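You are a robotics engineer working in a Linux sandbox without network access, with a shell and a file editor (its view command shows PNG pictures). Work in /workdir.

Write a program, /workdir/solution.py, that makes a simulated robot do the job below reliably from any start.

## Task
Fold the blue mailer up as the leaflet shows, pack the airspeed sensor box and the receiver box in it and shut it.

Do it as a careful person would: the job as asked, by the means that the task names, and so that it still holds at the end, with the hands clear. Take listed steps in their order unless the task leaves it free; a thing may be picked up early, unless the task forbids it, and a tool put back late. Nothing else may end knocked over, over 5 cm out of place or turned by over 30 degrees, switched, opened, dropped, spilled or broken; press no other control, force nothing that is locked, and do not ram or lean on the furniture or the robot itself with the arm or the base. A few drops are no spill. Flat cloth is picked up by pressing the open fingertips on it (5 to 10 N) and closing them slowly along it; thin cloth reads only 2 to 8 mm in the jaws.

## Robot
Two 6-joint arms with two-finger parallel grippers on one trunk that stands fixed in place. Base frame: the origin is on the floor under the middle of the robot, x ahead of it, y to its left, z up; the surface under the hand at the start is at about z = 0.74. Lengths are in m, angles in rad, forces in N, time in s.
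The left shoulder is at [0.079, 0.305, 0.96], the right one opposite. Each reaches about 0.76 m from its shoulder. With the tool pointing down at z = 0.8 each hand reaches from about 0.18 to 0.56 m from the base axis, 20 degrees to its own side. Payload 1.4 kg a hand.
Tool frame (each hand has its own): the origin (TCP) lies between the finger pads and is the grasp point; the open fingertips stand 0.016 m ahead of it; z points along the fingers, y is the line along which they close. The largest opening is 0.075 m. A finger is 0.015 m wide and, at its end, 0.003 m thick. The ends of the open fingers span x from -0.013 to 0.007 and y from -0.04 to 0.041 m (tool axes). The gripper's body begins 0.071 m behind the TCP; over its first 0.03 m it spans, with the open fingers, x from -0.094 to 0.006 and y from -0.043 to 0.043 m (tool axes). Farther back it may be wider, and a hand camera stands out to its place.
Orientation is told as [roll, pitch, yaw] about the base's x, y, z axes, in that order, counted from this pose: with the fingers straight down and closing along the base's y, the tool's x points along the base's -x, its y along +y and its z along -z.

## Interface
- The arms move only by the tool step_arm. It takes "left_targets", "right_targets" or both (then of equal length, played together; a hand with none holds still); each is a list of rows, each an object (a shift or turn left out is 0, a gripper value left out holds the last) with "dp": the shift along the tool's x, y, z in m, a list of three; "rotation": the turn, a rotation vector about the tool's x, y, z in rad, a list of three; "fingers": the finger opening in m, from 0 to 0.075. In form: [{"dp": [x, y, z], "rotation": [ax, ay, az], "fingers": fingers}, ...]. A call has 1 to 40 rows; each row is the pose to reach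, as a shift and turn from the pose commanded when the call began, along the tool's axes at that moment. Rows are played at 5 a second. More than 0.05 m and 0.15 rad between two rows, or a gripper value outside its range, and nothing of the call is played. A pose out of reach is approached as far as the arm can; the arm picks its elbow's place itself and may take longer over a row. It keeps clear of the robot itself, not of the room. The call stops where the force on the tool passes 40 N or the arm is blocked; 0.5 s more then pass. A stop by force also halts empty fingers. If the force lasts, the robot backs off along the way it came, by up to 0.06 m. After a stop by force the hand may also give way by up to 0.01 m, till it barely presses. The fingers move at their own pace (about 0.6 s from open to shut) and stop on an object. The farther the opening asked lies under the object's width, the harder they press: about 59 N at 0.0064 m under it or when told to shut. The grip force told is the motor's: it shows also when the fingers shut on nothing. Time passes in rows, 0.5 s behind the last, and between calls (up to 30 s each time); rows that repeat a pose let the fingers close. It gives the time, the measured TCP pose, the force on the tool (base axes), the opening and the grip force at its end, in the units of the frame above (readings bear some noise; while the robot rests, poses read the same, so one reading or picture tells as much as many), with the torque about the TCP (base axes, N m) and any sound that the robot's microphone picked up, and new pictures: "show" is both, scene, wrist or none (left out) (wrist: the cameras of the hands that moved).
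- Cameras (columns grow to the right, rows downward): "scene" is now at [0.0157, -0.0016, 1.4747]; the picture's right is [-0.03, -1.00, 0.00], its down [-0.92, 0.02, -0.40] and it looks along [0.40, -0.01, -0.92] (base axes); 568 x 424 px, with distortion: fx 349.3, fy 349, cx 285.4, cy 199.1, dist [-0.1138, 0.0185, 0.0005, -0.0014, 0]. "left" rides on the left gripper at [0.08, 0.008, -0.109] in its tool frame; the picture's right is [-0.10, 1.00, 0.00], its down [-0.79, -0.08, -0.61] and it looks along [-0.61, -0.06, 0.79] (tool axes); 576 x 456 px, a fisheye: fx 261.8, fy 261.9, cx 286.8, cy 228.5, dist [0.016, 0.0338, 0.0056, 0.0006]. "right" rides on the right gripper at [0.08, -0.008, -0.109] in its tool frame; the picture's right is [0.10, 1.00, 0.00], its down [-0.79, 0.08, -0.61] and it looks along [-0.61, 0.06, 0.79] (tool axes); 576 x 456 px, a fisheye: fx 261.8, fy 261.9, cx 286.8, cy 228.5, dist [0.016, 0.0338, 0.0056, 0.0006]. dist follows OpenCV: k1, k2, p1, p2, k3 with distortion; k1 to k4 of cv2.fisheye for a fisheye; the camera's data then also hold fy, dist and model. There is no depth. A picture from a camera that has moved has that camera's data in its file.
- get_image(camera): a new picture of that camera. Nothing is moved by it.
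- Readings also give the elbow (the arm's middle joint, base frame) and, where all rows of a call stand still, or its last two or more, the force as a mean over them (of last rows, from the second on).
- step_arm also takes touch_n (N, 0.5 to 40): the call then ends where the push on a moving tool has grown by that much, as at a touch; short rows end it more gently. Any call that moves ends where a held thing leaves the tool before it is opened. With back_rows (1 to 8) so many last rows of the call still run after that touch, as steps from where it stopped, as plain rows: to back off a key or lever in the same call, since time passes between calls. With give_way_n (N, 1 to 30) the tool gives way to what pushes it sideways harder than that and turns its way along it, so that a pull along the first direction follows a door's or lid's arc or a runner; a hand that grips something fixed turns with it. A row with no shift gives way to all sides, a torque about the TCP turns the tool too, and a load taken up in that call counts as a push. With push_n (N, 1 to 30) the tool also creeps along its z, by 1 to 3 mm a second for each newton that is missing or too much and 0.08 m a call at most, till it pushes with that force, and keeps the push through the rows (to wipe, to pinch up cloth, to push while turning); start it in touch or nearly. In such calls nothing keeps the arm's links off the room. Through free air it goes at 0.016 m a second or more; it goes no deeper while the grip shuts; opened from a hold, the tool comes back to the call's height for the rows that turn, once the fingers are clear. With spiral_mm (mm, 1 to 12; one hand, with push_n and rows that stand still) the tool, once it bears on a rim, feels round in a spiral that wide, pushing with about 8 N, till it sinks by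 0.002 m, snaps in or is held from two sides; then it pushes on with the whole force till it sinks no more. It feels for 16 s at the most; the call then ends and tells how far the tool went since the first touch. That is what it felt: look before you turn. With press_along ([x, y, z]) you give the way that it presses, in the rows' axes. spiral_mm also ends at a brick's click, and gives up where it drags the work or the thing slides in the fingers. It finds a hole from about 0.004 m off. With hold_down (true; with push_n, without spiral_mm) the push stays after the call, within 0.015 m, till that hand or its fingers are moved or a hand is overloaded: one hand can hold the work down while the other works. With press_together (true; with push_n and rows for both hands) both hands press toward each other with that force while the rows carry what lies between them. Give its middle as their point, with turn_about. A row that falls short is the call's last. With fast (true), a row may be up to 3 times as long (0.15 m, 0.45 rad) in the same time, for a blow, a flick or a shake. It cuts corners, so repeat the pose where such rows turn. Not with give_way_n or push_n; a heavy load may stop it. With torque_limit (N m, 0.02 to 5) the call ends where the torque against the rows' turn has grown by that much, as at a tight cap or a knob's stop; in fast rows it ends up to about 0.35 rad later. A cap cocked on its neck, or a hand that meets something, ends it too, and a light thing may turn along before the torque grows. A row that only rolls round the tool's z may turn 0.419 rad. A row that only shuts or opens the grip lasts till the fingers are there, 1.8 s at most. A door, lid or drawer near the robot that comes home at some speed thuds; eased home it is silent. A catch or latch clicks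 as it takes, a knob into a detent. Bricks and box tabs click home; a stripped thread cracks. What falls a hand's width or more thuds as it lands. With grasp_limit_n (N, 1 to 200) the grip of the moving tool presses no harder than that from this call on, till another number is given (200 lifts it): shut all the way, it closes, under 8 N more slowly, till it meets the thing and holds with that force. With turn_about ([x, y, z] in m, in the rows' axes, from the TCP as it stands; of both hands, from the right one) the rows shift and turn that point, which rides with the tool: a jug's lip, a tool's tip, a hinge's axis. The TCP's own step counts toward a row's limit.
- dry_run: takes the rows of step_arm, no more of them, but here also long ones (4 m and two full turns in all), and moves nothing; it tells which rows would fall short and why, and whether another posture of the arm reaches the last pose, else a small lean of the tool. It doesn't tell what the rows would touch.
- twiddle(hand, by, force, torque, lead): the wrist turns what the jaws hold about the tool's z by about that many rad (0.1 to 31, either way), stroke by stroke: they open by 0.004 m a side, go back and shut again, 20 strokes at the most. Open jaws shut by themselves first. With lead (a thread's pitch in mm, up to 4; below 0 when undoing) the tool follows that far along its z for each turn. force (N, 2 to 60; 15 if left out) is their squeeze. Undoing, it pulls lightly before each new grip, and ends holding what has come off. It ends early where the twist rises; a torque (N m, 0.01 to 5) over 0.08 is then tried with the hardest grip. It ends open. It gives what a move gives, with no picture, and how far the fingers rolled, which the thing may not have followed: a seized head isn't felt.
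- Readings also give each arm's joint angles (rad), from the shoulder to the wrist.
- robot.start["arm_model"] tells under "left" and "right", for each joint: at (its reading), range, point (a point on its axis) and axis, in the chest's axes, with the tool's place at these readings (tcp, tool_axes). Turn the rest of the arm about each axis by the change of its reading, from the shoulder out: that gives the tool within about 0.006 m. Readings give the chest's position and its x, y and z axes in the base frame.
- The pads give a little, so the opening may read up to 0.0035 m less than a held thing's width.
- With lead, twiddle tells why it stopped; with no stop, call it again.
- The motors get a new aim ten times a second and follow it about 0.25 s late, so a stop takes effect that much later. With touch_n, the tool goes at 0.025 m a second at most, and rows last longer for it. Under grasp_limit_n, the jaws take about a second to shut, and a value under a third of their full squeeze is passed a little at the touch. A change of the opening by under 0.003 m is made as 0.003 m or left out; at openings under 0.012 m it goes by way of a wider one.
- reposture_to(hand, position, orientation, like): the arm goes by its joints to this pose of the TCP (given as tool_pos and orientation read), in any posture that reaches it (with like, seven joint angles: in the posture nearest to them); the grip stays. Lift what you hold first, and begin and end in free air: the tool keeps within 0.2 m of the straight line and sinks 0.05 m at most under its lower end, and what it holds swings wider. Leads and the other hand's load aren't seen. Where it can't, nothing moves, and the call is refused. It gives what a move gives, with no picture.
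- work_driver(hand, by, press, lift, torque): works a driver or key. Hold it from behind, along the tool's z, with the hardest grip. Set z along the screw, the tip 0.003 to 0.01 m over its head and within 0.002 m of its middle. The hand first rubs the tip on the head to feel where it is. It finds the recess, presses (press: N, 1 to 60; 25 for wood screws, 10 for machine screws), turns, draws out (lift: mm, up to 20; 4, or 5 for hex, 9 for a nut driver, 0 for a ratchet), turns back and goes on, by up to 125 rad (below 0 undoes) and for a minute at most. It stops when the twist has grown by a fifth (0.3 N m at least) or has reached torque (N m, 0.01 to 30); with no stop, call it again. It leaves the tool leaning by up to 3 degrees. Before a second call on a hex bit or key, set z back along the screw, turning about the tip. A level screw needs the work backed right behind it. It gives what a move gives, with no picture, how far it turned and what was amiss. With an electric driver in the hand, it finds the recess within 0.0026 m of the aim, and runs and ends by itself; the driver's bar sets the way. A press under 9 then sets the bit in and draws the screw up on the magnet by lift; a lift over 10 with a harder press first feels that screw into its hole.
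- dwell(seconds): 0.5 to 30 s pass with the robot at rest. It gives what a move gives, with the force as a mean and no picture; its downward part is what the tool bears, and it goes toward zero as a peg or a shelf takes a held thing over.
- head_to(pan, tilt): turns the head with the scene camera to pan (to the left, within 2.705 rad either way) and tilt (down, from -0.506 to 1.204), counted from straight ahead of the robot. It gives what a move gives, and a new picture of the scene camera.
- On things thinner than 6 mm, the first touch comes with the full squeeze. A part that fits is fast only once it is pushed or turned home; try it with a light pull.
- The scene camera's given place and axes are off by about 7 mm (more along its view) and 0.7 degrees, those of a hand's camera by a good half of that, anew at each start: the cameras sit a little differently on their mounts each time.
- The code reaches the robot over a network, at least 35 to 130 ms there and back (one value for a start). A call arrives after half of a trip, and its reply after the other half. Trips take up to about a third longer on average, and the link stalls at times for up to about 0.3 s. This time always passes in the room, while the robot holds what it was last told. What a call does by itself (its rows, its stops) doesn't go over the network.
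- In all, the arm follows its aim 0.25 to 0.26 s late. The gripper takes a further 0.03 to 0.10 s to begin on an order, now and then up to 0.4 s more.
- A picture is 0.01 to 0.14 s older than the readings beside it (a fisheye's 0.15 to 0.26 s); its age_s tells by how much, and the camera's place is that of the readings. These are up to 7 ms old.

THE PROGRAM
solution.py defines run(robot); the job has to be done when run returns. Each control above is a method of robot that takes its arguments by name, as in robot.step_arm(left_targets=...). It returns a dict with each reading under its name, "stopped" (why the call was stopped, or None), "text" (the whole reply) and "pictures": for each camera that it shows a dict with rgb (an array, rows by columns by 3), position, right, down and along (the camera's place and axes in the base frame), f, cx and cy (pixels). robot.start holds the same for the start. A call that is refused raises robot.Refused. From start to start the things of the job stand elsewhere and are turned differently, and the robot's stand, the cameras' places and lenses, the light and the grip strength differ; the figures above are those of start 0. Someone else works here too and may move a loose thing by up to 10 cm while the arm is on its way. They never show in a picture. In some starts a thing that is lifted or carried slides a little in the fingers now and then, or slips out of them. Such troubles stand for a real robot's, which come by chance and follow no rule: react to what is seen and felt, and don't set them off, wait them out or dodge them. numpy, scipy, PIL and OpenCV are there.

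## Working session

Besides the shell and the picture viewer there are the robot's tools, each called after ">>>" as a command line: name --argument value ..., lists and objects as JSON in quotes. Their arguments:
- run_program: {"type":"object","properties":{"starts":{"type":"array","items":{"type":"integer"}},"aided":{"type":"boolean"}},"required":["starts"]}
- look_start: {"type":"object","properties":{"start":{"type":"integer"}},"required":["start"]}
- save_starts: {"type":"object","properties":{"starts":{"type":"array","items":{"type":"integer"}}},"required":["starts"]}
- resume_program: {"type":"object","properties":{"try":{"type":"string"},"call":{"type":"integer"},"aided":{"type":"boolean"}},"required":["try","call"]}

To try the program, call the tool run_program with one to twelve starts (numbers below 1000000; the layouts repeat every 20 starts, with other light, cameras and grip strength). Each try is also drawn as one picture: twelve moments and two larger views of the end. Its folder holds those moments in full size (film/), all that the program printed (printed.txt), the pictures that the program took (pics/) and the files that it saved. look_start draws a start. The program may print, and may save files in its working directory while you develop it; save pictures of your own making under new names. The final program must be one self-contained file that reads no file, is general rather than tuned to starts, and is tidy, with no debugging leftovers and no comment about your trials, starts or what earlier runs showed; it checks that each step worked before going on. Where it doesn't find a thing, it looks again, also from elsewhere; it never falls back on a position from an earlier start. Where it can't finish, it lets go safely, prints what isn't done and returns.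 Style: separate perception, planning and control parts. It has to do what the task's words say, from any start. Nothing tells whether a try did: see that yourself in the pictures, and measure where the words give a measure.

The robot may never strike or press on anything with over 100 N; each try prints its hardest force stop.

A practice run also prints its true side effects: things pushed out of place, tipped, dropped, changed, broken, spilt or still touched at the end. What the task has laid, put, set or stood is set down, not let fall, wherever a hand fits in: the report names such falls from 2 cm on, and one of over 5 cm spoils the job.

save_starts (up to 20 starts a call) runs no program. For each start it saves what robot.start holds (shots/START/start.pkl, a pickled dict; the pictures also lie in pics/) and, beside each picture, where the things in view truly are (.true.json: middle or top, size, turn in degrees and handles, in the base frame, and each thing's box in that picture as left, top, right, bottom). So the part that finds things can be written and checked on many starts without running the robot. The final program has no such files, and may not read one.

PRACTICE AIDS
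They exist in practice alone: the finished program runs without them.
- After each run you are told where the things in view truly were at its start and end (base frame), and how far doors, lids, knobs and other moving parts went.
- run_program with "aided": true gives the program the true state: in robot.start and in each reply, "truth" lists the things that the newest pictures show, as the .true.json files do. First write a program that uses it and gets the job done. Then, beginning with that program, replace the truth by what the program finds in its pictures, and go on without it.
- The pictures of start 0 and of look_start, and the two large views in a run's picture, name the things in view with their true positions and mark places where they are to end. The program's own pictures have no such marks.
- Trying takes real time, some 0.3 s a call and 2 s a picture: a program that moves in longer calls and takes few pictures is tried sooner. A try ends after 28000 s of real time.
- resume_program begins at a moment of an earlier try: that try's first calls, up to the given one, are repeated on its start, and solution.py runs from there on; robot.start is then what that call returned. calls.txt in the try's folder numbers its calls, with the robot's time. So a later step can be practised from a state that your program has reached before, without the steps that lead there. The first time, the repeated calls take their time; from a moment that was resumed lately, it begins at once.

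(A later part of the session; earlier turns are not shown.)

```bash
cd /workdir && cat src/p5_plans.py
```

```text
# ----------------------------------------------------------------------------------------
# Planning: the use of the table
# ----------------------------------------------------------------------------------------

GRASP_PITCH, GRASP_HEIGHT = 27.0, 5.0
WORK_X, WING_YAW, GRIP_X = 410.0, 5.0, 188.0


def choose_places(clear):
    """Where the blank is to lie while its wing is picked up, and where it is to be folded."""
    x, y = TABLE.cells[:, 0, 0], TABLE.cells[0, :, 1]
    lane = y[largest_patch(clear[(x > 340) & (x < 470)].mean(0, keepdims=True) > 0.75)[0]]
    middle = min(lane.max() - 300, max(lane.min() + 260, 0))
    depth = x[clear[:, np.abs(y - middle - 20) < 90].mean(1) > 0.8]
    ahead = min(max(depth.min() + 40, 268), depth.max() - 296)
    return vec(np.clip(ahead, 250, 290), middle, WING_YAW), vec(WORK_X, middle, 0)


def drag_zone(start, goal):
    """The cells that the flat blank passes over."""
    return TABLE.cover([face for t in np.linspace(-0.05, 1.15, 13)
                        for face in Mailer(start + t * (goal - start)).faces()], 10)


def work_zone(flat, work):
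    """The cells that the mailer and the hands low beside it need."""
    outlines = [apply(flat_frame(*place), block(*bounds, 0, 0)) for place, bounds in (
        (flat, (-130, 298, -152, 152)), (flat, (140, 250, 0, 215)), (flat, (-70, 70, -238, 238)),
        (work, (-150, 90, -238, 238)), (work, (-70, 60, -310, 310)))]
    return TABLE.cover(outlines)


def grasp(hand, place, height):
    """The aim, in the table frame, that takes a box across its long sides."""
    yaw = (-SIGN[hand] * place[2] + 88) % 180 - 88
    return aim(-3, 0, height, 0, 0, GRASP_PITCH).moved(flat_frame(*place[:2], -SIGN[hand] * yaw))


def choose_hand(arms, place, lean=12):
    """The nearer of the hands that can take a box there, or None."""
    hands = HANDS if place[1] > 0 else HANDS[::-1]
    return next((hand for hand in hands if arms[hand].reaches(grasp(hand, place, 3), lean)), None)


def choose_spot(arms, item, clear, zone):
    """The nearest place on the clear table and out of the zone that a box can be set down at."""
    hand, spots = choose_hand(arms, item.place), []
    for yaw in (0, -90 * SIGN.get(hand, 0)):
        def fitting(cells, margins):
            size = np.int32((item.size[:2] + margins) / TABLE.STEP) | 1
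            return cv2.erode(cells.astype(np.uint8), np.ones(size[::-1] if yaw else size, np.uint8)) > 0

        spots += [(norm(cell - item.place[:2]) + abs(yaw) / 3, *cell, yaw)
                  for cell in TABLE.cells[fitting(clear, (24, 36)) & fitting(~zone, (6, 6))]]
    for _, *spot in sorted(spots)[::5]:
        if hand and spot[0] > 230 and arms[hand].reaches(grasp(hand, spot, 3)):
            return np.array(spot)
    return None


# ----------------------------------------------------------------------------------------
# Planning: motions of the left hand in the mailer frame
# ----------------------------------------------------------------------------------------

SURVEY = [aim(*pose, opening=75) for pose in (
    (330, 170, 220, 0, 10, 15), (400, 190, 200, 45, 0, 25), (430, 150, 160, 90, 0, 25),
    (350, 115, 110, 90, -20, 30), (380, 130, 90, 20, 30, 10), (430, 140, 100, 10, 55, 10),
    (370, 130, 80, -15, 55, 10), (390, 110, 100, 0, 0, 27), (430, 220, 130, 0, 15, 0),
    (300, 230, 170, 20, 20, 25))]
LOOKOUT = aim(-70, 165, 140, 45, 10, 25, opening=75)

# Where one hand presses the mailer down while the other works.
HOLD_LID = aim(170, 50, CARD, 90, -12, 25).pushing(0, 0, -18)
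HOLD_FLAT_FLOOR = aim(0, 50, CARD, 90, -8, 33).pushing(0, 0, -14)
HOLD_FRONT_WALL = aim(-84, 45, CARD, 90, -14, 25).pushing(0, 0, -14)
HOLD_SIDE_FLAP = aim(0, 185, CARD, 0, 15, 0).pushing(0, 0, -14)
HOLD_FLOOR_BACK = aim(18, 55, CARD, 90, -10, 35).pushing(0, 0, -22)
HOLD_FLOOR = aim(5, 42, CARD, 90, -10, 22).pushing(0, 0, -22)
HOLD_FLOOR_FRONT = aim(-10, 35, CARD, 90, -8, 12).pushing(0, 0, -20)


def crease_force(angle, length, lever):
    """The push on a panel that holds its crease at that angle."""
    return 0.75 * length * np.radians(min(angle, 11 + 0.445 * (angle - 11))) / lever


def on_panel(name, angles, point, push, lean, at, opening=0.0):
    """An aim at a point of the flat blank, folded by the angles, pushing the way that its panel folds."""
    placed = panel_frames(angles)[name]
    return Aim(apply(placed, point), attitude(*lean), opening, push * placed[:3, 2], vec(*at))


def dragging(start, goal):
    """Aims in the table frame that press a fingertip on the flat blank and take it from place to place."""
    count = 1 + int(max(abs(goal - start) / [25, 25, 10]))
    points = [apply(flat_frame(*place), (95, 75, CARD)) for place in np.linspace(start, goal, count + 1)]
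    way = (points[-1] - points[-2]) / (norm(points[-1] - points[-2]) + 0.5)
    points.append(points[-1] + (8 + 0.08 * norm(points[-1] - points[0])) * way)
    return [Aim(point, attitude(0, 12, np.interp(point[0], [320, 560], [0, 25])), force=4.8 * way - 6 * Z)
            for point in points]


@dataclass
class Pry:
    """Lifts a flat flap by its cut edge: the outer finger pushes it towards its crease and up."""
    x: float
    edge: float
    length: float
    top: float
    push: float
    opening: float
    last_roll: float

    def at(self, out, height, inward=0, up=0):
        roll = np.interp(-out, [4, 30], [5, self.last_roll])
        return Aim(vec(self.x, self.edge + out, height), attitude(0, roll, 0), self.opening,
                   vec(0, -inward, up), vec(0, self.opening / 2, FINGER_END))

    def hover(self):
        return self.at(12, 30)

    def touch(self):
        return [self.at(*values) for values in (
            (12, 12), (9, 4), (8, 0, 0, -2), (8, 0, 0, -3), (0, 0, 4, -3), (0, 0, 6, -4),
            (0, 0, self.push, -4), (0, 0, self.push, -4))]

    def lift(self, out, height):
        """From where the finger has met the edge."""
        path = []
        for angle in np.linspace(0, self.top, 2 + int(np.radians(self.top) * self.length / 9))[1:]:
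            cos, sin = cos_sin(angle)
            end = out + self.length * (cos - 1), height + self.length * sin
            path.append(self.at(*end, self.push * cos, 1.7 - 0.6 * self.push * sin))
        return path + [self.at(end[0] + 4, end[1]), self.at(16, end[1]), self.at(16, end[1] + 25)]


PRY_WING = Pry(x=186, edge=WING_END, length=54, top=38, push=8, opening=75, last_roll=5)
PRY_SIDE = Pry(x=-6, edge=INNER_END, length=62, top=62, push=10, opening=50, last_roll=24)


def on_wing(back, wing, y=109, z=CARD / 2, yaw=14, opening=0.0, finger=0.0):
    """The jaws about the lid's wing; `finger` is the tool's y that is placed."""
    jaws = replace(aim(GRIP_X, y, z, yaw, 90, 0, opening), at=vec(0, finger, FINGER_END))
    return jaws.moved(panel_frames({"back": back, "left wing": wing})["left wing"])


def scooping_wing(y, z, down=0):
    return replace(on_wing(0, 43, yaw=0, opening=24, finger=12), point=vec(GRIP_X, y, z)).pushing(0, 0, -down)


def carrying_wing(grip, back, wing, push=1.0, down=0.0):
    """The back wall is turned by way of the lid and its wing, pinched at x = grip.

    What a push downward does to the wall is taken off the push sideways.
    """
    cos, sin = cos_sin(back)
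    force = push * crease_force(back, 180, WALL_HEIGHT)
    top = on_panel("back", {"back": back}, (LID_X, 100, CARD / 2), force, (), Z)
    if down:
        top = top.pushing(-max(force + down * cos, 0) / sin, 0, -down)
    tool = frame(origin=(grip - GRIP_X) * vec(cos, 0, sin)) @ on_wing(back, wing).tool
    return replace(top, attitude=tool[:3, :3], at=apply(inv(tool), top.point))


def tilting(grip, front, back, wing):
    """The same with the front wall held on the table, so that the floor rises about it."""
    return carrying_wing(grip, back, wing, 0).moved(inv(panel_frames({"front": front})["front"]))


def at_front_edge(front, depth, gap=0):
    """Shut fingers against the front wall's edge, their end some depth under it."""
    force = 0 if gap else crease_force(front, 180, 63)
    edge = on_panel("front", {"front": front}, (-WALL_X - WALL_HEIGHT, 40, 0), force, (90, -22, 30), (3, 0, FINGER_END))
    return replace(edge, point=edge.point - (gap + 1, 0, depth), force=edge.force + (0 if gap else X))


def on_front_wall(front, push=1.0, pitch=42):
    return on_panel("front", {"front": front}, (-WALL_X - 50, 42, -2), push * crease_force(front, 180, 50),
                    (90, -22, pitch), (3, 0, FINGER_END))


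def sweeping_side(angle, way):
    """The side of the fingertip that meets a panel that is swept over, by the panel's angle."""
    return -2.5 + way * np.interp(angle, [50, 120], [5.5, -5.5]), 0, FINGER_END


def on_ear(wall, wall_angle, ear, yaw, height, push=1.0, gap=0, roll=62):
    way = 1 if wall == "back" else -1
    return on_panel(f"left {wall} ear", {wall: wall_angle, f"left {wall} ear": ear},
                    (way * (WALL_X + height), EAR_Y + 43, -gap), push * crease_force(ear, 57, 43),
                    (yaw, roll, 5), sweeping_side(ear, way))


def folding_ear(wall, wall_angle):
    """Aims beside the flat ear, then round to well past square, and back out."""
    yaws = (12, 12, 5, -5, -15, -24, -28, -30) if wall == "back" else (-15, -15, -15, -12, -10, -8, -5, -3)
    fold = [on_ear(wall, np.interp(ear, [0, 90], [wall_angle, 84]), ear, yaw, height, 2.5 if ear > 140 else 1, 0 if ear else 12)
            for ear, yaw, height in zip((0, 15, 40, 65, 90, 112, 130, 146), yaws, (32, 32, 30, 26, 22, 18, 16, 16))]
    yaw = -25 if wall == "back" else -8
    leave = [on_ear(wall, 84, 122, yaw, 14, roll=60), on_ear(wall, 84, 100, yaw, 12, 0.5, roll=58),
             aim(0, 125, 18, yaw, 58, 5), aim(0, 170, 40, yaw, 58, 5)]
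    return [fold[0].shifted(0, 35, 5)] + fold, leave


def straightening(wall):
    """Aims that push a leaning wall past upright, from its end."""
    way, yaw = (1, 12) if wall == "back" else (-1, -18)
    before, pushed, after = (
        on_panel(wall, {wall: angle}, (way * (WALL_X + 34), 82, -gap), push, (yaw, 66, 5), sweeping_side(0, way))
        for angle, gap, push in ((76, 12, 0), (97, 0, 1), (80, 8, 0)))
    return [before.shifted(0, 75, 0), before, pushed, after, after.shifted(0, 75, 0)]


def side_angles(outer, top, inner):
    return {"left outer": outer, "left top": top, "left inner": inner}


def scooping_side(y, z, down=0):
    return Aim(vec(0, y, z), attitude(0, 52, 15), 0, -down * Z, vec(3, 2, FINGER_END))


def raising_side():
    """The inner finger lifts the side flap by the back of its inner wall, opening as it goes."""
    return [on_panel("left inner", side_angles(outer, top, inner), (np.interp(outer, [20, 80], [0, -9]), INNER_Y + lever, -1),
                     1, (0, roll, pitch), (2, -opening / 2 - 1, FINGER_END), opening)
            for outer, top, inner, roll, pitch, opening, lever in (
                (20, 9, 12, 52, 15, 0, 40), (42, 9, 14, 56, 24, 0, 32),
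                (64, 9, 14, 58, 28, 20, 24), (84, 12, 14, 58, 28, 40, 18))]


def rolling_side():
    """The inner finger rolls the inner wall over while the outer one backs the outer wall."""
    path = []
    for top, inner, lever in ((45, 16, 16), (78, 22, 18), (84, 45, 24), (86, 66, 30)):
        angles = side_angles(88, top, inner)
        finger = on_panel("left inner", angles, (-9, INNER_Y + lever, -0.5), 75 / lever, (), Z)
        backing = (0, SIDE_Y + np.interp(inner, [20, 66], [40, 32]), 0)
        _, out, up = on_panel("left outer", angles, backing, 0, (), Z).point - finger.point
        opening = np.hypot(out, up)
        path.append(replace(finger, attitude=attitude(0, np.degrees(np.arctan2(-up, out)), 27),
                            opening=opening, at=vec(2, -opening / 2, FINGER_END)))
    return path


def astride_side(z, opening, y=90, down=0):
    return Aim(vec(-9, y, z), attitude(0, 0, 27), opening, -down * Z, vec(2, 0, FINGER_END))


def over_side(z, down=0):
    return Aim(vec(-10, 87, z), attitude(0, 0, 18), 0, -down * Z, vec(2, 0, FINGER_END))


def behind_wing(wing, yaw, push=1.0, gap=0, roll=65):
    return on_panel("left wing", {"back": 88.5, "lid": -1, "left wing": wing}, (184, WING_Y + 42, -gap),
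                    push * 75 / 42, (yaw, roll, 5), sweeping_side(wing, 1))


def folding_wing(most):
    """Aims behind the standing lid's wing, then round to well past square, and back out."""
    start = behind_wing(0, 12, 0, gap=14, roll=62)
    fold = [behind_wing(wing, yaw) for wing, yaw in (
        (20, 12), (45, 5), (70, -5), (92, -15), (115, -24), (135, -30), (152, -33), (most, -34))]
    leave = [behind_wing(*values) for values in ((135, -30, 0.5), (105, -20, 0.2), (80, -10, 0))]
    return [aim(10, 170, 140, 10, 55, 5), start.shifted(0, 28, 15), start] + fold, leave + [aim(-10, 150, 130, 0, 60, 5)]


def on_tuck(tuck, lid, opening=0.0, down=0):
    """The jaws about the tuck flap, from above its corner."""
    placed = panel_frames({"back": 89, "lid": lid, "tuck": tuck})["tuck"]
    return Aim(apply(placed, (TUCK_X + 42, 48, CARD / 2)), placed[:3, :3] @ turn(90 * Y) @ attitude(90, 0, 52),
               opening, -down * Z, (FINGER_END - 8) * Z)


def astride_lid(lid, tuck, lever, down, roll=None, opening=None, gap=0):
    """The near fingertip on the tuck flap; the far one as far from their crease on the lid, unless told."""
    frames = panel_frames({"back": 89.3, "lid": lid, "tuck": tuck})
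    near = apply(frames["tuck"], (TUCK_X + lever, 10, -gap))
    ahead, _, up = apply(frames["lid"], (TUCK_X - lever, 10, -gap)) - near
    if roll is None:
        roll, opening = np.degrees(np.arctan2(-up, ahead)), np.hypot(ahead, up)
    return Aim(near, attitude(90, roll, 32), opening, -down * Z, vec(2, -opening / 2, FINGER_END))


def on_lid(lid, roll, opening, down=0, gap=0):
    """The far fingertip on the lid."""
    point = apply(panel_frames({"back": 89.3, "lid": lid})["lid"], (TUCK_X - 45, 10, -gap))
    return Aim(point, attitude(90, roll, 32), opening, -down * Z, vec(2, opening / 2, FINGER_END))


def shutting():
    """One quick move: the tuck flap is bent under, led in behind the front wall and the lid pressed home."""
    bend = [astride_lid(lid, tuck, 50, down, roll, opening) for lid, tuck, down, roll, opening in (
        (1, 55, 0, 0, 60), (4, 75, 1.5, 4, 60), (8, 97, 2.5, 8, 60), (12, 120, 2.5, 14, 56))]
    lead = [astride_lid(lid, 124, lever, down) for lid, lever, down in (
        (15, 48, 2.5), (30, 47, 2), (45, 46, 2), (57, 45, 2), (65, 45, 2))]
    press = [on_lid(*values) for values in (
        (67, -25, 46, 2), (70, -10, 52, 2), (78, 5, 52, 2), (88, 10, 40, 3), (90, 10, 40, 6))]
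    return bend + lead + press
```

```bash
cd /workdir && cat src/p6_job.py; cat dev/tail.py; cat dev/tr.py dev/show.py dev/real.py dev/ed.py dev/mock3.py
```

```text
# ----------------------------------------------------------------------------------------
# The job
# ----------------------------------------------------------------------------------------

def named(hand, **angles):
    """Angles or ranges by crease, with the side panels taken on that hand's side."""
    return {name if name in PANELS else f"{hand} {name.replace('_', ' ')}": value for name, value in angles.items()}


class Job:
    """Carries out the plans, looking before and after each."""

    def __init__(self, robot):
        self.arms = Arms(robot)
        self.items = [Item("airspeed sensor box", "white", vec(76, 48, 19)), Item("receiver box", "yellow", vec(64, 42, 18))]
        self.mailer = self.clear = self.flat_place = self.work_place = None
        self.grip = None        # where the wing is pinched, while it is
        self.doubts = {}        # creases that may have moved since the last look, and their ranges

    # Moving and looking

    def placed(self, hand, aims):
        return [each.for_hand(hand).moved(self.mailer.pose) for each in aims]

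    def move(self, hand, *aims, **options):
        """Plays aims that were planned in the mailer frame."""
        self.arms.play({hand: self.placed(hand, aims)}, **options)

    def lift(self, hand, height):
        here = self.arms[hand].aim
        self.arms.play({hand: [here.shifted(0, 0, 0), here.shifted(0, 0, height)]}, stride=25, rest=0)

    def withdraw(self, *hands):
        """From free air to the places that the mailer is looked at from."""
        x, y, yaw = self.mailer.place
        stand = flat_frame(np.clip(x, 390, 450), y, np.clip(yaw, -10, 10))
        self.arms.play({hand: [LOOKOUT.for_hand(hand).moved(stand)] for hand in hands}, rest=3)

    def views(self, hands=HANDS):
        return [View(self.arms, hand, self.arms.picture(hand)) for hand in hands]

    def expect(self, hand, **changes):
        """Notes where creases should now stand: the likeliest angle, the least and the most."""
        changes = named(hand, **changes)
        self.mailer = self.mailer.folded({name: angles[0] for name, angles in changes.items()})
        self.doubts.update({name: angles[1:] for name, angles in changes.items()})

    def look(self, hands=HANDS):
        """Updates the mailer and returns how far it is from where it was."""
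        before = self.mailer.place
        self.mailer, _ = follow_mailer(self.views(hands), self.mailer, self.doubts, 0.2 if self.grip is None else 2)
        self.doubts = {}
        return norm((self.mailer.place - before) * [1, 1, 2])

    def hover(self, paths):
        """Brings the hands over their work and makes sure that the mailer is still there."""
        for _ in range(3):
            self.arms.play({hand: self.placed(hand, aims) for hand, aims in paths.items()}, rest=3)
            if self.look(list(paths)) < 8:
                return
            paths = {hand: aims[-1:] for hand, aims in paths.items()}
        raise Trouble("the mailer does not keep its place")

    def hold(self, hand, press):
        over = press.shifted(0, 0, 60 if self.mailer["front"] < 20 else 100)
        self.hover({hand: [over.shifted(-45, 0, 10)] * (self.mailer["left wing"] + self.mailer["right wing"] > 60) + [over]})
        self.move(hand, press.shifted(0, 0, 25), rest=0)
        self.move(hand, *replace(press, point=press.point + 2 * Z).landing(), rest=2)

    def let_go(self, hand):
        self.lift(hand, 105)
        if self.mailer["left wing"] + self.mailer["right wing"] > 60:
            self.arms.play({hand: [self.arms[hand].aim.shifted(-45, 0, 5)]}, rest=0)

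    # Getting ready

    def survey(self):
        views = []
        for pose in SURVEY:
            self.arms.play({hand: [pose.for_hand(hand)] for hand in HANDS}, rest=3)
            views += self.views()
        for hand in HANDS:
            fit_mount([view for view in views if view.arm is self.arms[hand]])
        self.mailer, _ = find_blank(views)
        for arm in self.arms.arm.values():
            arm.restate()
        for item in self.items:
            item.place = find_item(views, item)
        self.clear = find_clear_table(views, self.mailer, self.items)
        self.flat_place, self.work_place = choose_places(self.clear)
        self.feel_table()

    def pick(self, item):
        """Takes a box and returns the hand that holds it."""
        hand = choose_hand(self.arms, item.place)
        if not hand:
            raise Trouble(f"the {item.name} is out of reach")
        for _ in range(3):
            self.arms.play({hand: [grasp(hand, item.place, 75).opened(75)]}, rest=3)
            before, item.place = item.place, find_item(self.views([hand]), item, within=140)
            if norm(item.place[:2] - before[:2]) < 15:
                break
        jaws = grasp(hand, item.place, GRASP_HEIGHT).opened(item.size[1] + 20)
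        self.arms.play({hand: [jaws.shifted(0, 0, 30), *jaws.landing()]}, rest=2)
        self.arms.play({hand: [jaws.opened(0)]}, rest=4, grasp_limit_n=10)
        if abs(self.arms[hand].opening - item.size[1]) > 6:
            raise Trouble(f"the {item.name} is not in the jaws")
        return hand

    def set_down(self, hand, item, place, floor, height, clearance):
        jaws = grasp(hand, place, floor + GRASP_HEIGHT)
        self.arms.play({hand: [self.arms[hand].aim.shifted(0, 0, height), jaws.shifted(0, 0, height)]},
                       stride=22, holding=True)
        self.arms.play({hand: jaws.pushing(0, 0, -1).landing()}, stride=20, rest=2, holding=True)
        item.place = np.array(place)
        self.arms.play({hand: [jaws.opened(item.size[1] + clearance)]}, rest=2, grasp_limit_n=200)
        self.lift(hand, 100)

    def make_room(self, zone, later_zone):
        """Sets boxes that lie in a zone aside, if possible out of the later zone too."""
        for item, other in zip(self.items, self.items[::-1]):
            if (TABLE.cover([item.corners(item.place)]) & zone).any():
                clear = self.clear & ~TABLE.cover([other.corners(other.place), *self.mailer.faces()], 4)
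                spot = choose_spot(self.arms, item, clear, zone | later_zone)
                spot = choose_spot(self.arms, item, clear, zone) if spot is None else spot
                if spot is not None:
                    hand = self.pick(item)
                    self.set_down(hand, item, spot, 0, 24, 20)
                    self.withdraw(hand)

    def press_blank(self, goal):
        """Sets a fingertip of each hand on the flat blank and returns their ways to a place."""
        paths = {hand: [each.for_hand(hand) for each in dragging(self.mailer.place * flip, goal * flip)]
                 for hand, flip in zip(HANDS, (vec(1, 1, 1), vec(1, -1, -1)))}
        self.arms.play({hand: [path[0].shifted(0, 0, 50)] for hand, path in paths.items()}, rest=0)
        self.arms.play({hand: path[0].pushing(0, 0, -6).landing() for hand, path in paths.items()}, rest=2)
        return paths

    def feel_table(self):
        """Takes the fingertips' height from a touch."""
        paths = self.press_blank(self.mailer.place)
        for arm in self.arms.arm.values():
            arm.sag += arm.miss[2] - 1.2
            arm.calibrate(arm.errors)
            arm.restate()
        self.arms.play({hand: [path[0].shifted(0, 0, 70)] for hand, path in paths.items()}, rest=3)

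    def drag(self, goal):
        """Slides the flat blank to a place."""
        for _ in range(6):
            if (abs(goal - self.mailer.place) < [9, 15, 4]).all():
                return
            self.arms.play({hand: path + [path[-1], path[-1].pushing(0, 0, -3), path[-1].shifted(0, 0, 10), path[-1].shifted(0, 0, 70)]
                            for hand, path in self.press_blank(goal).items()}, rest=3)
            self.mailer = replace(self.mailer, place=self.mailer.place + 0.85 * (goal - self.mailer.place))
            self.look()

    def arrange(self):
        later = work_zone(self.flat_place, self.work_place)
        self.make_room(drag_zone(self.mailer.place, self.flat_place), later)
        self.drag(self.flat_place)
        self.withdraw(*HANDS)
        self.make_room(later, later)

    # Folding

    def pry(self, hand, pry):
        self.hover({hand: [pry.hover().shifted(0, 0, 40), pry.hover()]})
        self.move(hand, *pry.touch(), rest=0)
        _, out, height = self.arms[hand].miss @ self.mailer.pose[:3, :3] * [1, SIGN[hand], 1]
        self.move(hand, *pry.lift(out, height), rest=3)

    def pry_wing(self):
        self.hold("right", HOLD_LID)
        self.pry("left", PRY_WING)
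        self.expect("left", wing=(11, 0, 30))
        self.look()
        self.lift("right", 60)

    def raise_back_wall(self):
        arm = self.arms["left"]
        self.hold("right", HOLD_FLAT_FLOOR)
        self.hover({"left": [scooping_wing(147, 50)]})
        self.move("left", *scooping_wing(144, 1, 0.5).landing(), rest=0)
        self.move("left", scooping_wing(119, 1, 0.5), stride=10)
        self.move("left", on_wing(0, 42, 119, -1, 4, 24, 12), on_wing(0, 42, 109, -1, 14, 24, 12), stride=8)
        self.move("left", on_wing(0, 42, z=7, opening=14), on_wing(0, 42), stride=4, rest=4)
        if not 1.2 < arm.opening < 4:
            raise Trouble("the wing is not in the jaws")
        grip = self.grip = GRIP_X + arm.miss @ self.mailer.pose[:3, 0] + 3
        self.move("left", *(carrying_wing(grip, *angles) for angles in ((10, 36), (22, 30), (34, 25), (47, 21), (60, 17), (72, 15))),
                  holding=True)
        self.move("left", carrying_wing(grip, 72, 15, 0), holding=True)
        self.expect("left", back=(60, 45, 80), lid=(12, -5, 25), wing=(15, 5, 25), front=(0, -3, 5))
        self.lift("right", 80)

    def tilt_floor(self):
        here, grip = self.arms["left"].aim, self.grip
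        goal = carrying_wing(grip, 72, 15, 0).shifted(16, 0, -4).pushing(1, 0, 0).moved(flat_frame(*self.work_place + [8, 0, -4]))
        self.arms.play({"left": [here.pushing(0, 0, -1), goal]}, stride=15, rest=2, holding=True)
        self.mailer = Mailer(self.work_place, self.mailer.angles)
        self.hold("right", HOLD_FRONT_WALL)
        self.move("left", *(tilting(grip, *angles) for angles in (
            (0, 68, 15), (15, 62, 14), (30, 55, 12), (45, 45, 11), (60, 35, 10), (78, 22, 8))), holding=True)
        self.move("left", *(tilting(grip, *angles) for angles in ((60, 35, 10), (45, 45, 11), (34, 50, 12))), holding=True)
        self.lift("right", 70)
        self.move("left", tilting(grip, 17, 58, 14), tilting(grip, 0, 64, 15).shifted(4, 0, -3), holding=True)
        self.expect("left", front=(34, 10, 50), back=(58, 45, 80), lid=(6, -5, 20))
        self.withdraw("right")
        self.look(["right"])

    def fold_back_wall(self):
        grip = self.grip
        self.hold("right", HOLD_SIDE_FLAP)
        path = ((70, 14, 0), (82, 12, 2), (95, 7, 5), (108, 2, 5), (120, -3, 5), (132, -5, 5), (143, -5, 6), (143, -5, 6))
        ways = [self.mailer.pose[:3, :3] @ turn(-back * Y) @ Z for back, _, _ in path]
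        self.arms.track("left", self.placed("left", [carrying_wing(grip, back, wing, 1, down) for back, wing, down in path]),
                        [np.outer(way, way) for way in ways], holding=True)
        self.arms.wait(30)
        last = carrying_wing(grip, 88, -3, 0)
        self.move("left", carrying_wing(grip, 122, -5, 0.5), carrying_wing(grip, 104, -5, 0.2), last, holding=True)
        self.move("left", last.opened(50), rest=3)
        self.grip = None
        self.move("left", last.opened(50).backed(45), aim(20, 200, 130, 0, 40, 0, 50), rest=0)
        self.let_go("right")
        self.expect("left", back=(84, 50, 95), lid=(0, -10, 35), wing=(5, -10, 25))
        self.withdraw(*HANDS)
        self.look()

    def fold_front_wall(self, hand="right"):
        self.hold(OTHER[hand], HOLD_FLOOR_BACK)
        front = self.mailer["front"]
        start = at_front_edge(front, 18, gap=12)
        self.move(hand, aim(-110, 100, 100, 90, -10, 15), start.shifted(0, 0, 40), start)
        self.arms.track(hand, self.placed(hand, [
            at_front_edge(front, 18), *(at_front_edge(angle, depth) for angle, depth in ((50, 15), (68, 12)) if angle > front + 5),
            on_front_wall(82, pitch=36), *map(on_front_wall, (97, 112, 127, 138)), on_front_wall(142, 1.8)]))
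        self.arms.wait(30)
        self.move(hand, on_front_wall(120, 0.4), on_front_wall(95, 0.2), on_front_wall(70, 0))
        self.lift(hand, 60)
        self.withdraw(hand)
        self.let_go(OTHER[hand])
        self.expect(hand, front=(82, 20, 95), back=(self.mailer["back"], 65, 95))
        self.withdraw(OTHER[hand])
        self.look()

    def fold_ears(self, hand):
        if min(self.mailer["front"], self.mailer["back"]) < 72:
            raise Trouble("the walls are not up")
        self.hold(OTHER[hand], HOLD_FLOOR)
        self.move(hand, aim(0, 200, 90, 20, 45, 10), aim(70, 175, 40, 12, 62, 5), rest=0)
        for wall in ("back", "front"):
            fold, leave = folding_ear(wall, self.mailer[wall])
            self.move(hand, *fold[:2])
            self.move(hand, *fold[2:])
            self.arms.wait(30)
            self.move(hand, *leave)
            if self.mailer[OTHER[hand] + " outer"] < 45:
                self.expect(hand, **{wall: (80, 60, 95)})
        if self.mailer[OTHER[hand] + " outer"] < 45:
            for wall in ("back", "front"):
                self.move(hand, *straightening(wall), stride=20)
                self.expect(hand, **{wall: (84, 60, 95)})
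        self.expect(hand, back_ear=(95, 0, 115), front_ear=(95, 0, 115))
        self.move(hand, aim(0, 200, 90, 20, 45, 10), rest=0)
        self.withdraw(hand)
        self.look()

    def pry_side(self, hand):
        self.pry(hand, PRY_SIDE)
        self.expect(hand, inner=(15, 0, 45), top=(2, -3, 20))
        self.look()

    def roll_side(self, hand):
        arm, clicks = self.arms[hand], self.arms.clicks
        self.move(hand, scooping_side(250, 45), scooping_side(246, 8))
        raising = raising_side()
        self.move(hand, scooping_side(240, 1, 2), scooping_side(214, 1, 2), scooping_side(207, 10), raising[0], stride=12)
        self.move(hand, *raising[1:])
        for step in rolling_side():
            self.move(hand, step)
        self.move(hand, astride_side(30, 28, 83, 2), astride_side(16, 32, 81, 4), rest=2)
        self.move(hand, astride_side(22, 0, 84, -2), rest=5, grasp_limit_n=200)
        for _ in range(6):
            if arm.opening < 10.5:
                break
            self.move(hand, astride_side(22, 0, 94.5 - arm.opening / 2, -3), rest=10)
        self.move(hand, astride_side(22, 0, down=6), rest=5, grasp_limit_n=5)
        self.move(hand, astride_side(18, 0, down=12), stride=3, rest=10)
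        self.move(hand, astride_side(24, 30), rest=3, grasp_limit_n=200)
        self.move(hand, astride_side(95, 30))
        if self.arms.clicks == clicks:
            self.move(hand, over_side(90), rest=3)
            self.move(hand, over_side(70), over_side(66, 10), stride=10, rest=3)
< truncated lines 296-343 >
...    self.move(hand, on_lid(90, 10, 40), on_lid(90, 10, 40, gap=60), rest=0)
        self.expect(hand, lid=(91, 0, 95), tuck=(88, 40, 100), wing=(90, 80, 100))
        self.withdraw(hand)
        self.look()

    def steps(self):
        return [(self.survey,), (self.arrange,), (self.pry_wing,), (self.raise_back_wall,), (self.tilt_floor,),
                (self.fold_back_wall,), (self.fold_front_wall,),
                (self.fold_ears, "right"), (self.pry_side, "right"), (self.roll_side, "right"),
                (self.fold_ears, "left"), (self.pry_side, "left"), (self.roll_side, "left"),
                (self.fold_wing, "left"), (self.fold_wing, "right"),
                (self.pack, self.items[0]), (self.pack, self.items[1]), (self.fold_tuck,), (self.shut,)]


def run(robot):
    job = Job(robot)
    for step, *arguments in job.steps():
        step(*arguments)

# ---------------- dev tail ----------------
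import pickle,time,traceback,glob
np.set_printoptions(precision=1,suppress=True,linewidth=200)
NAMES={'front wall':'front','back wall':'back','lid':'lid','tuck flap':'tuck'}
for w_ in HANDS:
    for k_,v_ in (('outer wall','outer'),('wall top','top'),('inner wall','inner'),('back ear','back ear'),('front ear','front ear'),('lid wing','wing')): NAMES[w_+' '+k_]=w_+' '+v_
def ab(n): return {'front':'F','back':'B','lid':'L','tuck':'T'}.get(n) or n[0]+{'outer':'O','top':'P','inner':'I','back ear':'BE','front ear':'FE','wing':'W'}[n.split(' ',1)[1]]
def true_mailer(T):
    m=T.get('blue mailer'); P={NAMES[k[12:]]:t for k,t in T.items() if k[12:] in NAMES and k.startswith('blue mailer') and 'now' in t}; a={k:t['now'] for k,t in P.items()}
    if not m: return None,a
    A=[(0,0)];B=[m['centre'][:2]]
    for n,p in {'front':(-56.4,0),'back':(56.4,0),'left outer':(0,93.2),'right outer':(0,-93.2)}.items():
        if n in P and 'pivot' in P[n]: A.append(p); B.append(P[n]['pivot'][:2])
    A=np.array(A,float);B=1000*np.array(B); yaw=(m['yaw']+180)%180-90
    if len(A)>2:
        u=A-A.mean(0); b=B-B.mean(0); yaw=np.clip(np.degrees(np.arctan2((u[:,0]*b[:,1]-u[:,1]*b[:,0]).sum(),(u*b).sum())),yaw-.5,yaw+.5)
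    place=np.r_[B.mean(0)-turn(yaw*Z)[:2,:2]@A.mean(0),yaw]
    for n,s,kids in (('back',1,('lid','left back ear','right back ear')),('front',-1,('left front ear','right front ear'))):
        v=[apply(inv(flat_frame(*place)),1000*np.array(P[k]['pivot'])-740*Z) for k in kids if k in P and 'pivot' in P[k]]
        if n not in a and v and not m['tilt']: a[n]=float(np.degrees(np.arctan2(v[0][2]-1.3,s*v[0][0]-56.4)).round())
    return place,a
class Spy:
    def __init__(s,robot): s.robot=robot; s.start=robot.start; s.Refused=robot.Refused; s.n=0; s.truth={}; s.trace=[]; s.time=0
    def __getattr__(s,name):
        def f(**kw):
            s.n+=1; r=getattr(s.robot,name)(**kw); s.truth.update({t['name']:t for t in r.get('truth',[])}); s.time=r.get('time',s.time)
            odd=[l[:110] for l in r['text'].split('\n') if 'reach' in l or 'heard' in l or 'stop' in l.lower()]
            if odd: print('  !!',s.n,odd)
            s.last=r; return r
        return f
def fmt(a,keys=None): return ' '.join(f'{ab(k)}={v:.0f}' for k,v in a.items() if (k in keys if keys is not None else abs(v)>=1))
DEV=dict(G=np.eye(4),looks=[],states={},step='',known={},trace=[])
def shot(v): return dict(hand=v.arm.hand,pic={**v.picture,'rgb':cv2.imencode('.png',v.picture['rgb'])[1]},arms={a.hand:(a.reading,a.joints,a.opening) for a,_,_ in v.stance})
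_views=Job.views
def views(s,hands=HANDS):
    spy=s.arms.robot; spy.truth={}; V=_views(s,hands)
    DEV['looks'].append(dict(step=DEV['step'],n=spy.n,shots=[shot(v) for v in V],truth=dict(spy.truth),prior=s.mailer and (s.mailer.place,dict(s.mailer.angles)),doubts=dict(s.doubts),items=[i.place for i in s.items],known=dict(DEV['known'])))
    return V
Job.views=views
def gauged(place):
    M=DEV['G']@flat_frame(*place); return vec(M[0,3],M[1,3],turn_vector(M[:3,:3])[2])
_look=Job.look
def look(s,*a,**k):
    doubts=dict(s.doubts); before=s.mailer.place; t0=time.process_time(); d=_look(s,*a,**k); spy=s.arms.robot; place,ang=true_mailer(spy.truth); DEV['known'].update(ang)
    DEV['looks'][-1]['result']=(s.mailer.place,dict(s.mailer.angles)); note=''
    if place is not None:
        e=s.mailer.place-gauged(place); bad={k:s.mailer[k]-v for k,v in ang.items() if abs(s.mailer[k]-v)>5}
        if norm(e*[1,1,2])>4.5: note+=f' PLACE-ERR{e}'
        if bad: note+=' ERR '+fmt(bad)
        if CHEAT:
            s.mailer=Mailer(gauged(place) if norm(e*[1,1,2])>4.5 else s.mailer.place,{**s.mailer.angles,**ang}); d=norm((s.mailer.place-before)*[1,1,2])
    if doubts or note or VERBOSE: print(f'  look {spy.n}',s.mailer.place,fmt(ang if CHEAT else s.mailer.angles,doubts),note)
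    return d
Job.look=look
_play=Arms.play
def play(s,paths,**k):
    _play(s,paths,**k); spy=s.robot; place,ang=true_mailer({t['name']:t for t in spy.last.get('truth',[])}); DEV['known'].update(ang)
    DEV['trace'].append(dict(step=DEV['step'],n=spy.n,time=spy.time,place=None if place is None else gauged(place),ang=ang,tilt=spy.truth.get('blue mailer',{}).get('tilt'),
        hands={h:(s[h].aim.point,s[h].miss,s[h].aim.force,s[h].opening,spy.last.get(h+'_ft_force')) for h in paths},items={n:spy.truth[n] for n in ('airspeed sensor box','receiver box') if n in spy.truth}))
Arms.play=play
def run(robot):
    spy=Spy(robot); first=0
    if RESUME:
        old=pickle.load(open(glob.glob(f'/workdir/runs/{RESUME[0]}*')[0]+'/dev.pkl','rb')); spy.start=old['start']; job=Job(spy); spy.n=RESUME[1]
        DEV.update(G=old['G'],states={k:v for k,v in old['states'].items() if k<=spy.n}); first,state=DEV['states'][spy.n]; thaw(job,state)
    else: job=Job(spy)
    DEV['start']={k:v for k,v in spy.start.items() if k!='pictures'}
    try:
        for i in range(first,min(len(job.steps()),LAST)):
            step,*args=job.steps()[i]; DEV['states'][spy.n]=(i,freeze(job)); DEV['step']=step.__name__+''.join(' '+getattr(a,'colour',a) for a in args)
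            print(f'{i} {DEV["step"]} @{spy.n} t{spy.time:.0f}'); step(*args)
            if i==0:
                place,_=true_mailer(spy.truth)
                if place is not None: DEV['G']=job.mailer.pose@inv(flat_frame(*place))
                print('  ',job.mailer.place,job.flat_place,[i.place for i in job.items])
        DEV['states'][spy.n]=(i+1,freeze(job))
    except Exception as e: print('FAILED',spy.n,repr(e),'' if isinstance(e,Trouble) else traceback.format_exc()[-900:])
    finally:
        DEV['cal']={h:(job.arms[h].errors,job.arms[h].mount) for h in HANDS}; pickle.dump(DEV,open('dev.pkl','wb'))
def plain(o):
    if isinstance(o,(Aim,Row,Mailer,Item)): return ('@',type(o).__name__,{k:plain(v) for k,v in vars(o).items()})
    if isinstance(o,list): return [plain(v) for v in o]
    if isinstance(o,dict): return {k:plain(v) for k,v in o.items()}
    return copy(o)
def rich(o):
    if isinstance(o,tuple) and len(o)==3 and isinstance(o[0],str) and o[0]=='@': return globals()[o[1]](**{k:rich(v) for k,v in o[2].items()})
    if isinstance(o,list): return [rich(v) for v in o]
    if isinstance(o,dict): return {k:rich(v) for k,v in o.items()}
    return o
def freeze(job): return plain({k:v for k,v in vars(job).items() if k!='arms'}),{h:plain({k:v for k,v in vars(job.arms[h]).items() if 'chain' not in k}) for h in HANDS},job.arms.clicks
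def thaw(job,state):
    vars(job).update(rich(state[0])); job.arms.clicks=state[2]
    for h in HANDS: vars(job.arms[h]).update(rich(state[1][h])); job.arms[h].calibrate(job.arms[h].errors)
# python dev/tr.py 078_start0 [from] [to]
import pickle,sys,numpy as np,glob
np.set_printoptions(precision=0,suppress=True,linewidth=220,formatter={'float':lambda x:f'{x:.0f}'})
D=pickle.load(open(glob.glob(f'/workdir/runs/{sys.argv[1]}')[0]+'/dev.pkl','rb')); a=int(sys.argv[2]) if len(sys.argv)>2 else 0; b=int(sys.argv[3]) if len(sys.argv)>3 else 9999
def ab(n): return {'front':'F','back':'B','lid':'L','tuck':'T'}.get(n) or n[0]+{'outer':'O','top':'P','inner':'I','back ear':'BE','front ear':'FE','wing':'W'}[n.split(' ',1)[1]]
K={};P=None;st=''
for t in D['trace']:
    ch={k:v for k,v in t['ang'].items() if abs(v-K.get(k,0))>=1}; K.update(ch); mv=t['place'] is not None and (P is None or np.abs(t['place']-P).max()>.8)
    if mv: P=t['place']
    if a<=t['n']<=b:
        if t['step']!=st: st=t['step']; print('--',st)
        print(t['n'],f"t{t['time']:.0f}",' '.join(f"{h[0]}{v[0]} m{v[1]}"+(f" f{v[2]}" if np.abs(v[2]).max()>.5 else '')+f" w{v[3]:.0f}" for h,v in t['hands'].items()),'|',f'({P[0]:.0f} {P[1]:.0f} {P[2]:.1f})' if mv else '',f"tilt{t['tilt']:.0f}" if t['tilt'] else '',' '.join(f'{ab(k)}={v:.0f}' for k,v in ch.items()))
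# python dev/show.py run n1,n2 [truth|result|none] [scale] [cols]
exec(open('/workdir/dev/real.py').read())
D,A=load(sys.argv[1]); ns=list(map(int,sys.argv[2].split(','))); mode=(sys.argv+['truth'])[3]; sc=float((sys.argv+['1','1'])[4]) if len(sys.argv)>4 else 1; ims=[]
for L in D['looks']:
    if L['n'] in ns:
        m=truth_of(D,L)[0] if mode=='truth' else Mailer(*L.get('result',L['prior']))
        for v in views_of(A,L): im=wire(v,m,sc,mode!='none'); cv2.putText(im,f"{L['n']} {v.arm.hand}",(5,20),0,.6,(0,255,255)); ims.append(im)
sheet(ims,int(sys.argv[5]) if len(sys.argv)>5 else min(3,len(ims)))
import glob,pickle,time,sys,os
for f in sorted(glob.glob('/workdir/src/p*.py')): exec(compile(open(f).read(),f,'exec'))
np.set_printoptions(precision=2,suppress=True,linewidth=200)
class Still:
    def __init__(s,st): s.start=st
def tru(r,n):
    for t in r.get('truth',[]):
        if t['name']==n: return t
def overlay(view,mailer,reach=3,extra=()):
    im=cv2.resize((255*(view.picture['rgb'][...,::-1]/255.)**0.75).astype(np.uint8),None,fx=2,fy=2,interpolation=cv2.INTER_CUBIC)
    im[cv2.resize(view.usable,None,fx=2,fy=2)<0.5,2]+=50
    p=view.expected_edges(mailer,PANELS)[0]; o=view.find_edges(mailer,reach)[0]
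    for (u,v),d in zip(view.project(p),o): cv2.circle(im,(int(2*u+.5),int(2*v+.5)),2,(0,255,0) if abs(d)<1.5 else (0,0,255),-1)
    for P in extra: cv2.polylines(im,[cv2.convexHull(np.int32(2*view.project(P)))],True,(255,0,255))
    return im
def survey(s,run='077'):
    st,L=pickle.load(open(f'/workdir/runs/{run}_start{s}/log.pkl','rb')); A=Arms(Still(st)); V=[]
    for r,_ in L:
        [A[h].note(r) for h in HANDS]; V+=[View(A,h,r['pictures'][h]) for h in HANDS]
    return st,A,V
CHEAT=False;VERBOSE=False;RESUME=None;LAST=99
exec(open('/workdir/dev/tail.py').read().split('class Spy')[0])
def load(run):
    D=pickle.load(open(f'/workdir/runs/{run}/dev.pkl','rb')); A=Arms(Still(D['start']))
    for h in HANDS: A[h].calibrate(D['cal'][h][0]); A[h].mount=D['cal'][h][1]
    return D,A
def views_of(A,L):
    V=[]
    for s in L['shots']:
        for h,(r,j,o) in s['arms'].items(): A[h].reading,A[h].joints,A[h].opening=r,j,o
        V.append(View(A,s['hand'],{**s['pic'],'rgb':cv2.imdecode(s['pic']['rgb'],1)}))
    return V
def truth_of(D,L):
    p,a=true_mailer(L['truth'])
    if p is None: return None,a
    M=D['G']@flat_frame(*p); return Mailer(vec(M[0,3],M[1,3],turn_vector(M[:3,:3])[2]),{**L['known'],**a}),a
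def wire(view,mailer,scale=1,edges=True):
    im=cv2.resize((255*(view.picture['rgb'][...,::-1]/255.)**0.7).astype(np.uint8),None,fx=scale,fy=scale,interpolation=cv2.INTER_CUBIC)
    im[cv2.resize(view.usable,im.shape[1::-1])<0.5,2]+=40
    if edges:
        p=view.expected_edges(mailer,PANELS)[0]; o=view.find_edges(mailer,3)[0]
        for (u,v),d in zip(view.project(p),o): cv2.circle(im,(int(scale*u+.5),int(scale*v+.5)),1,(0,255,0) if abs(d)<1.5 else (0,0,255),-1)
    return im
def sheet(ims,cols=3,name='tmp/a.png'):
    ims=ims+[ims[0]*0]*(-len(ims)%cols); cv2.imwrite('/workdir/'+name,np.vstack([np.hstack(ims[i:i+cols]) for i in range(0,len(ims),cols)]))
import glob
def sub(old,new,n=1):
    hits=[p for p in sorted(glob.glob('/workdir/src/p*.py'))+['/workdir/dev/tail.py'] if old in open(p).read()]
    assert len(hits)==1,(len(hits),old[:70]); s=open(hits[0]).read(); assert n==0 or s.count(old)==n,(s.count(old),old[:70]); open(hits[0],'w').write(s.replace(old,new))
def between(a,b,new):
    "replaces from the start of a up to the start of b"
    hits=[p for p in sorted(glob.glob('/workdir/src/p*.py'))+['/workdir/dev/tail.py'] if a in open(p).read()]
    assert len(hits)==1,(len(hits),a[:70]); s=open(hits[0]).read(); assert s.count(a)==1,a; i=s.index(a); j=s.index(b,i+1) if b else len(s); open(hits[0],'w').write(s[:i]+new+s[j:])
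# python dev/mock3.py y0 [x0]: plays all steps after the survey on ideal arms; reports reach, chest and hand gaps
import sys; sys.path.insert(0,'/workdir/dev')
import geo,numpy as np
exec(open('/workdir/dev/real.py').read())
def M(T): T=T.copy(); T[:3,3]=T[:3,3]/1000+[0,0,.74]; return T
st=pickle.load(open('/workdir/shots/9/start.pkl','rb'))
class R:
    start=st; Refused=RuntimeError
def mock(y0,x0=None,steps=None):
    job=Job(R()); A=job.arms; W={}
    def play(paths,stride=30,rest=1,holding=False,**k):
        plans={h:A[h].plan(a,stride) for h,a in paths.items()}; n=max(map(len,plans.values())); W['t']=W.get('t',0)+.2*(n+rest)+.6
        for i in range(n-1,-1,-2):
            rows=[plans[h][min(i,len(plans[h])-1)] if h in plans else A[h].last for h in HANDS]; T=[A[h].chain.forward(r.joints)[0] for h,r in zip(HANDS,rows)]
            for h,r,t in zip(HANDS,rows,T):
                if h in plans:
                    W['lean']=max(W.get('lean',(0,)),(round(norm(turn_vector(t[:3,:3].T@r.aim.attitude))),h[0]))
                    if t[0,3]<330: W['chest']=min(W.get('chest',(99,)),(geo.chest(M(t),r.aim.opening/1000),h[0]))
            if norm(T[0][:3,3]-T[1][:3,3])<220: W['gap']=min(W.get('gap',(99,)),geo.handgap(M(T[0]),rows[0].aim.opening/1000,M(T[1]),rows[1].aim.opening/1000))
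        for h,p in plans.items():
            A[h].last=p[-1]; A[h].joints=p[-1].joints; A[h].opening=max(p[-1].aim.opening,W.get('w',2.2))
    A.play=play; A.wait=lambda s:W.update(t=W['t']+s)
    def look(*a,**k): job.doubts={}; return 0
    job.look=look; job.views=lambda *a:None; globals()['find_item']=lambda v,i,**k:i.place
    job.flat_place=vec(268,y0,5); job.work_place=vec(x0 or WORK_X,y0,0); job.mailer=Mailer(job.flat_place); job.withdraw(*HANDS)
    job.items[0].place=vec(545,y0+215,0); job.items[1].place=vec(510,y0-200,90); total=0
    for i,(f,*a) in enumerate(job.steps()):
        if i<2: continue
        W.clear(); e=''
        if f.__name__=='pack': W['w']=a[0].size[1]
        try: f(*a)
        except Trouble as t: e=str(t)
        total+=W.pop('t',0); W.pop('w',0)
        o={k:v for k,v in W.items() if (k=='lean' and v[0]>2) or (k=='chest' and v[0]<10) or (k=='gap' and v[0]<15)}
        if o or e: print(y0,i,f.__name__,a if f.__name__!='pack' else '',o,e)
    print('time',round(total))
for y in sys.argv[1].split(','): mock(float(y),float(sys.argv[2]) if len(sys.argv)>2 else None)
```

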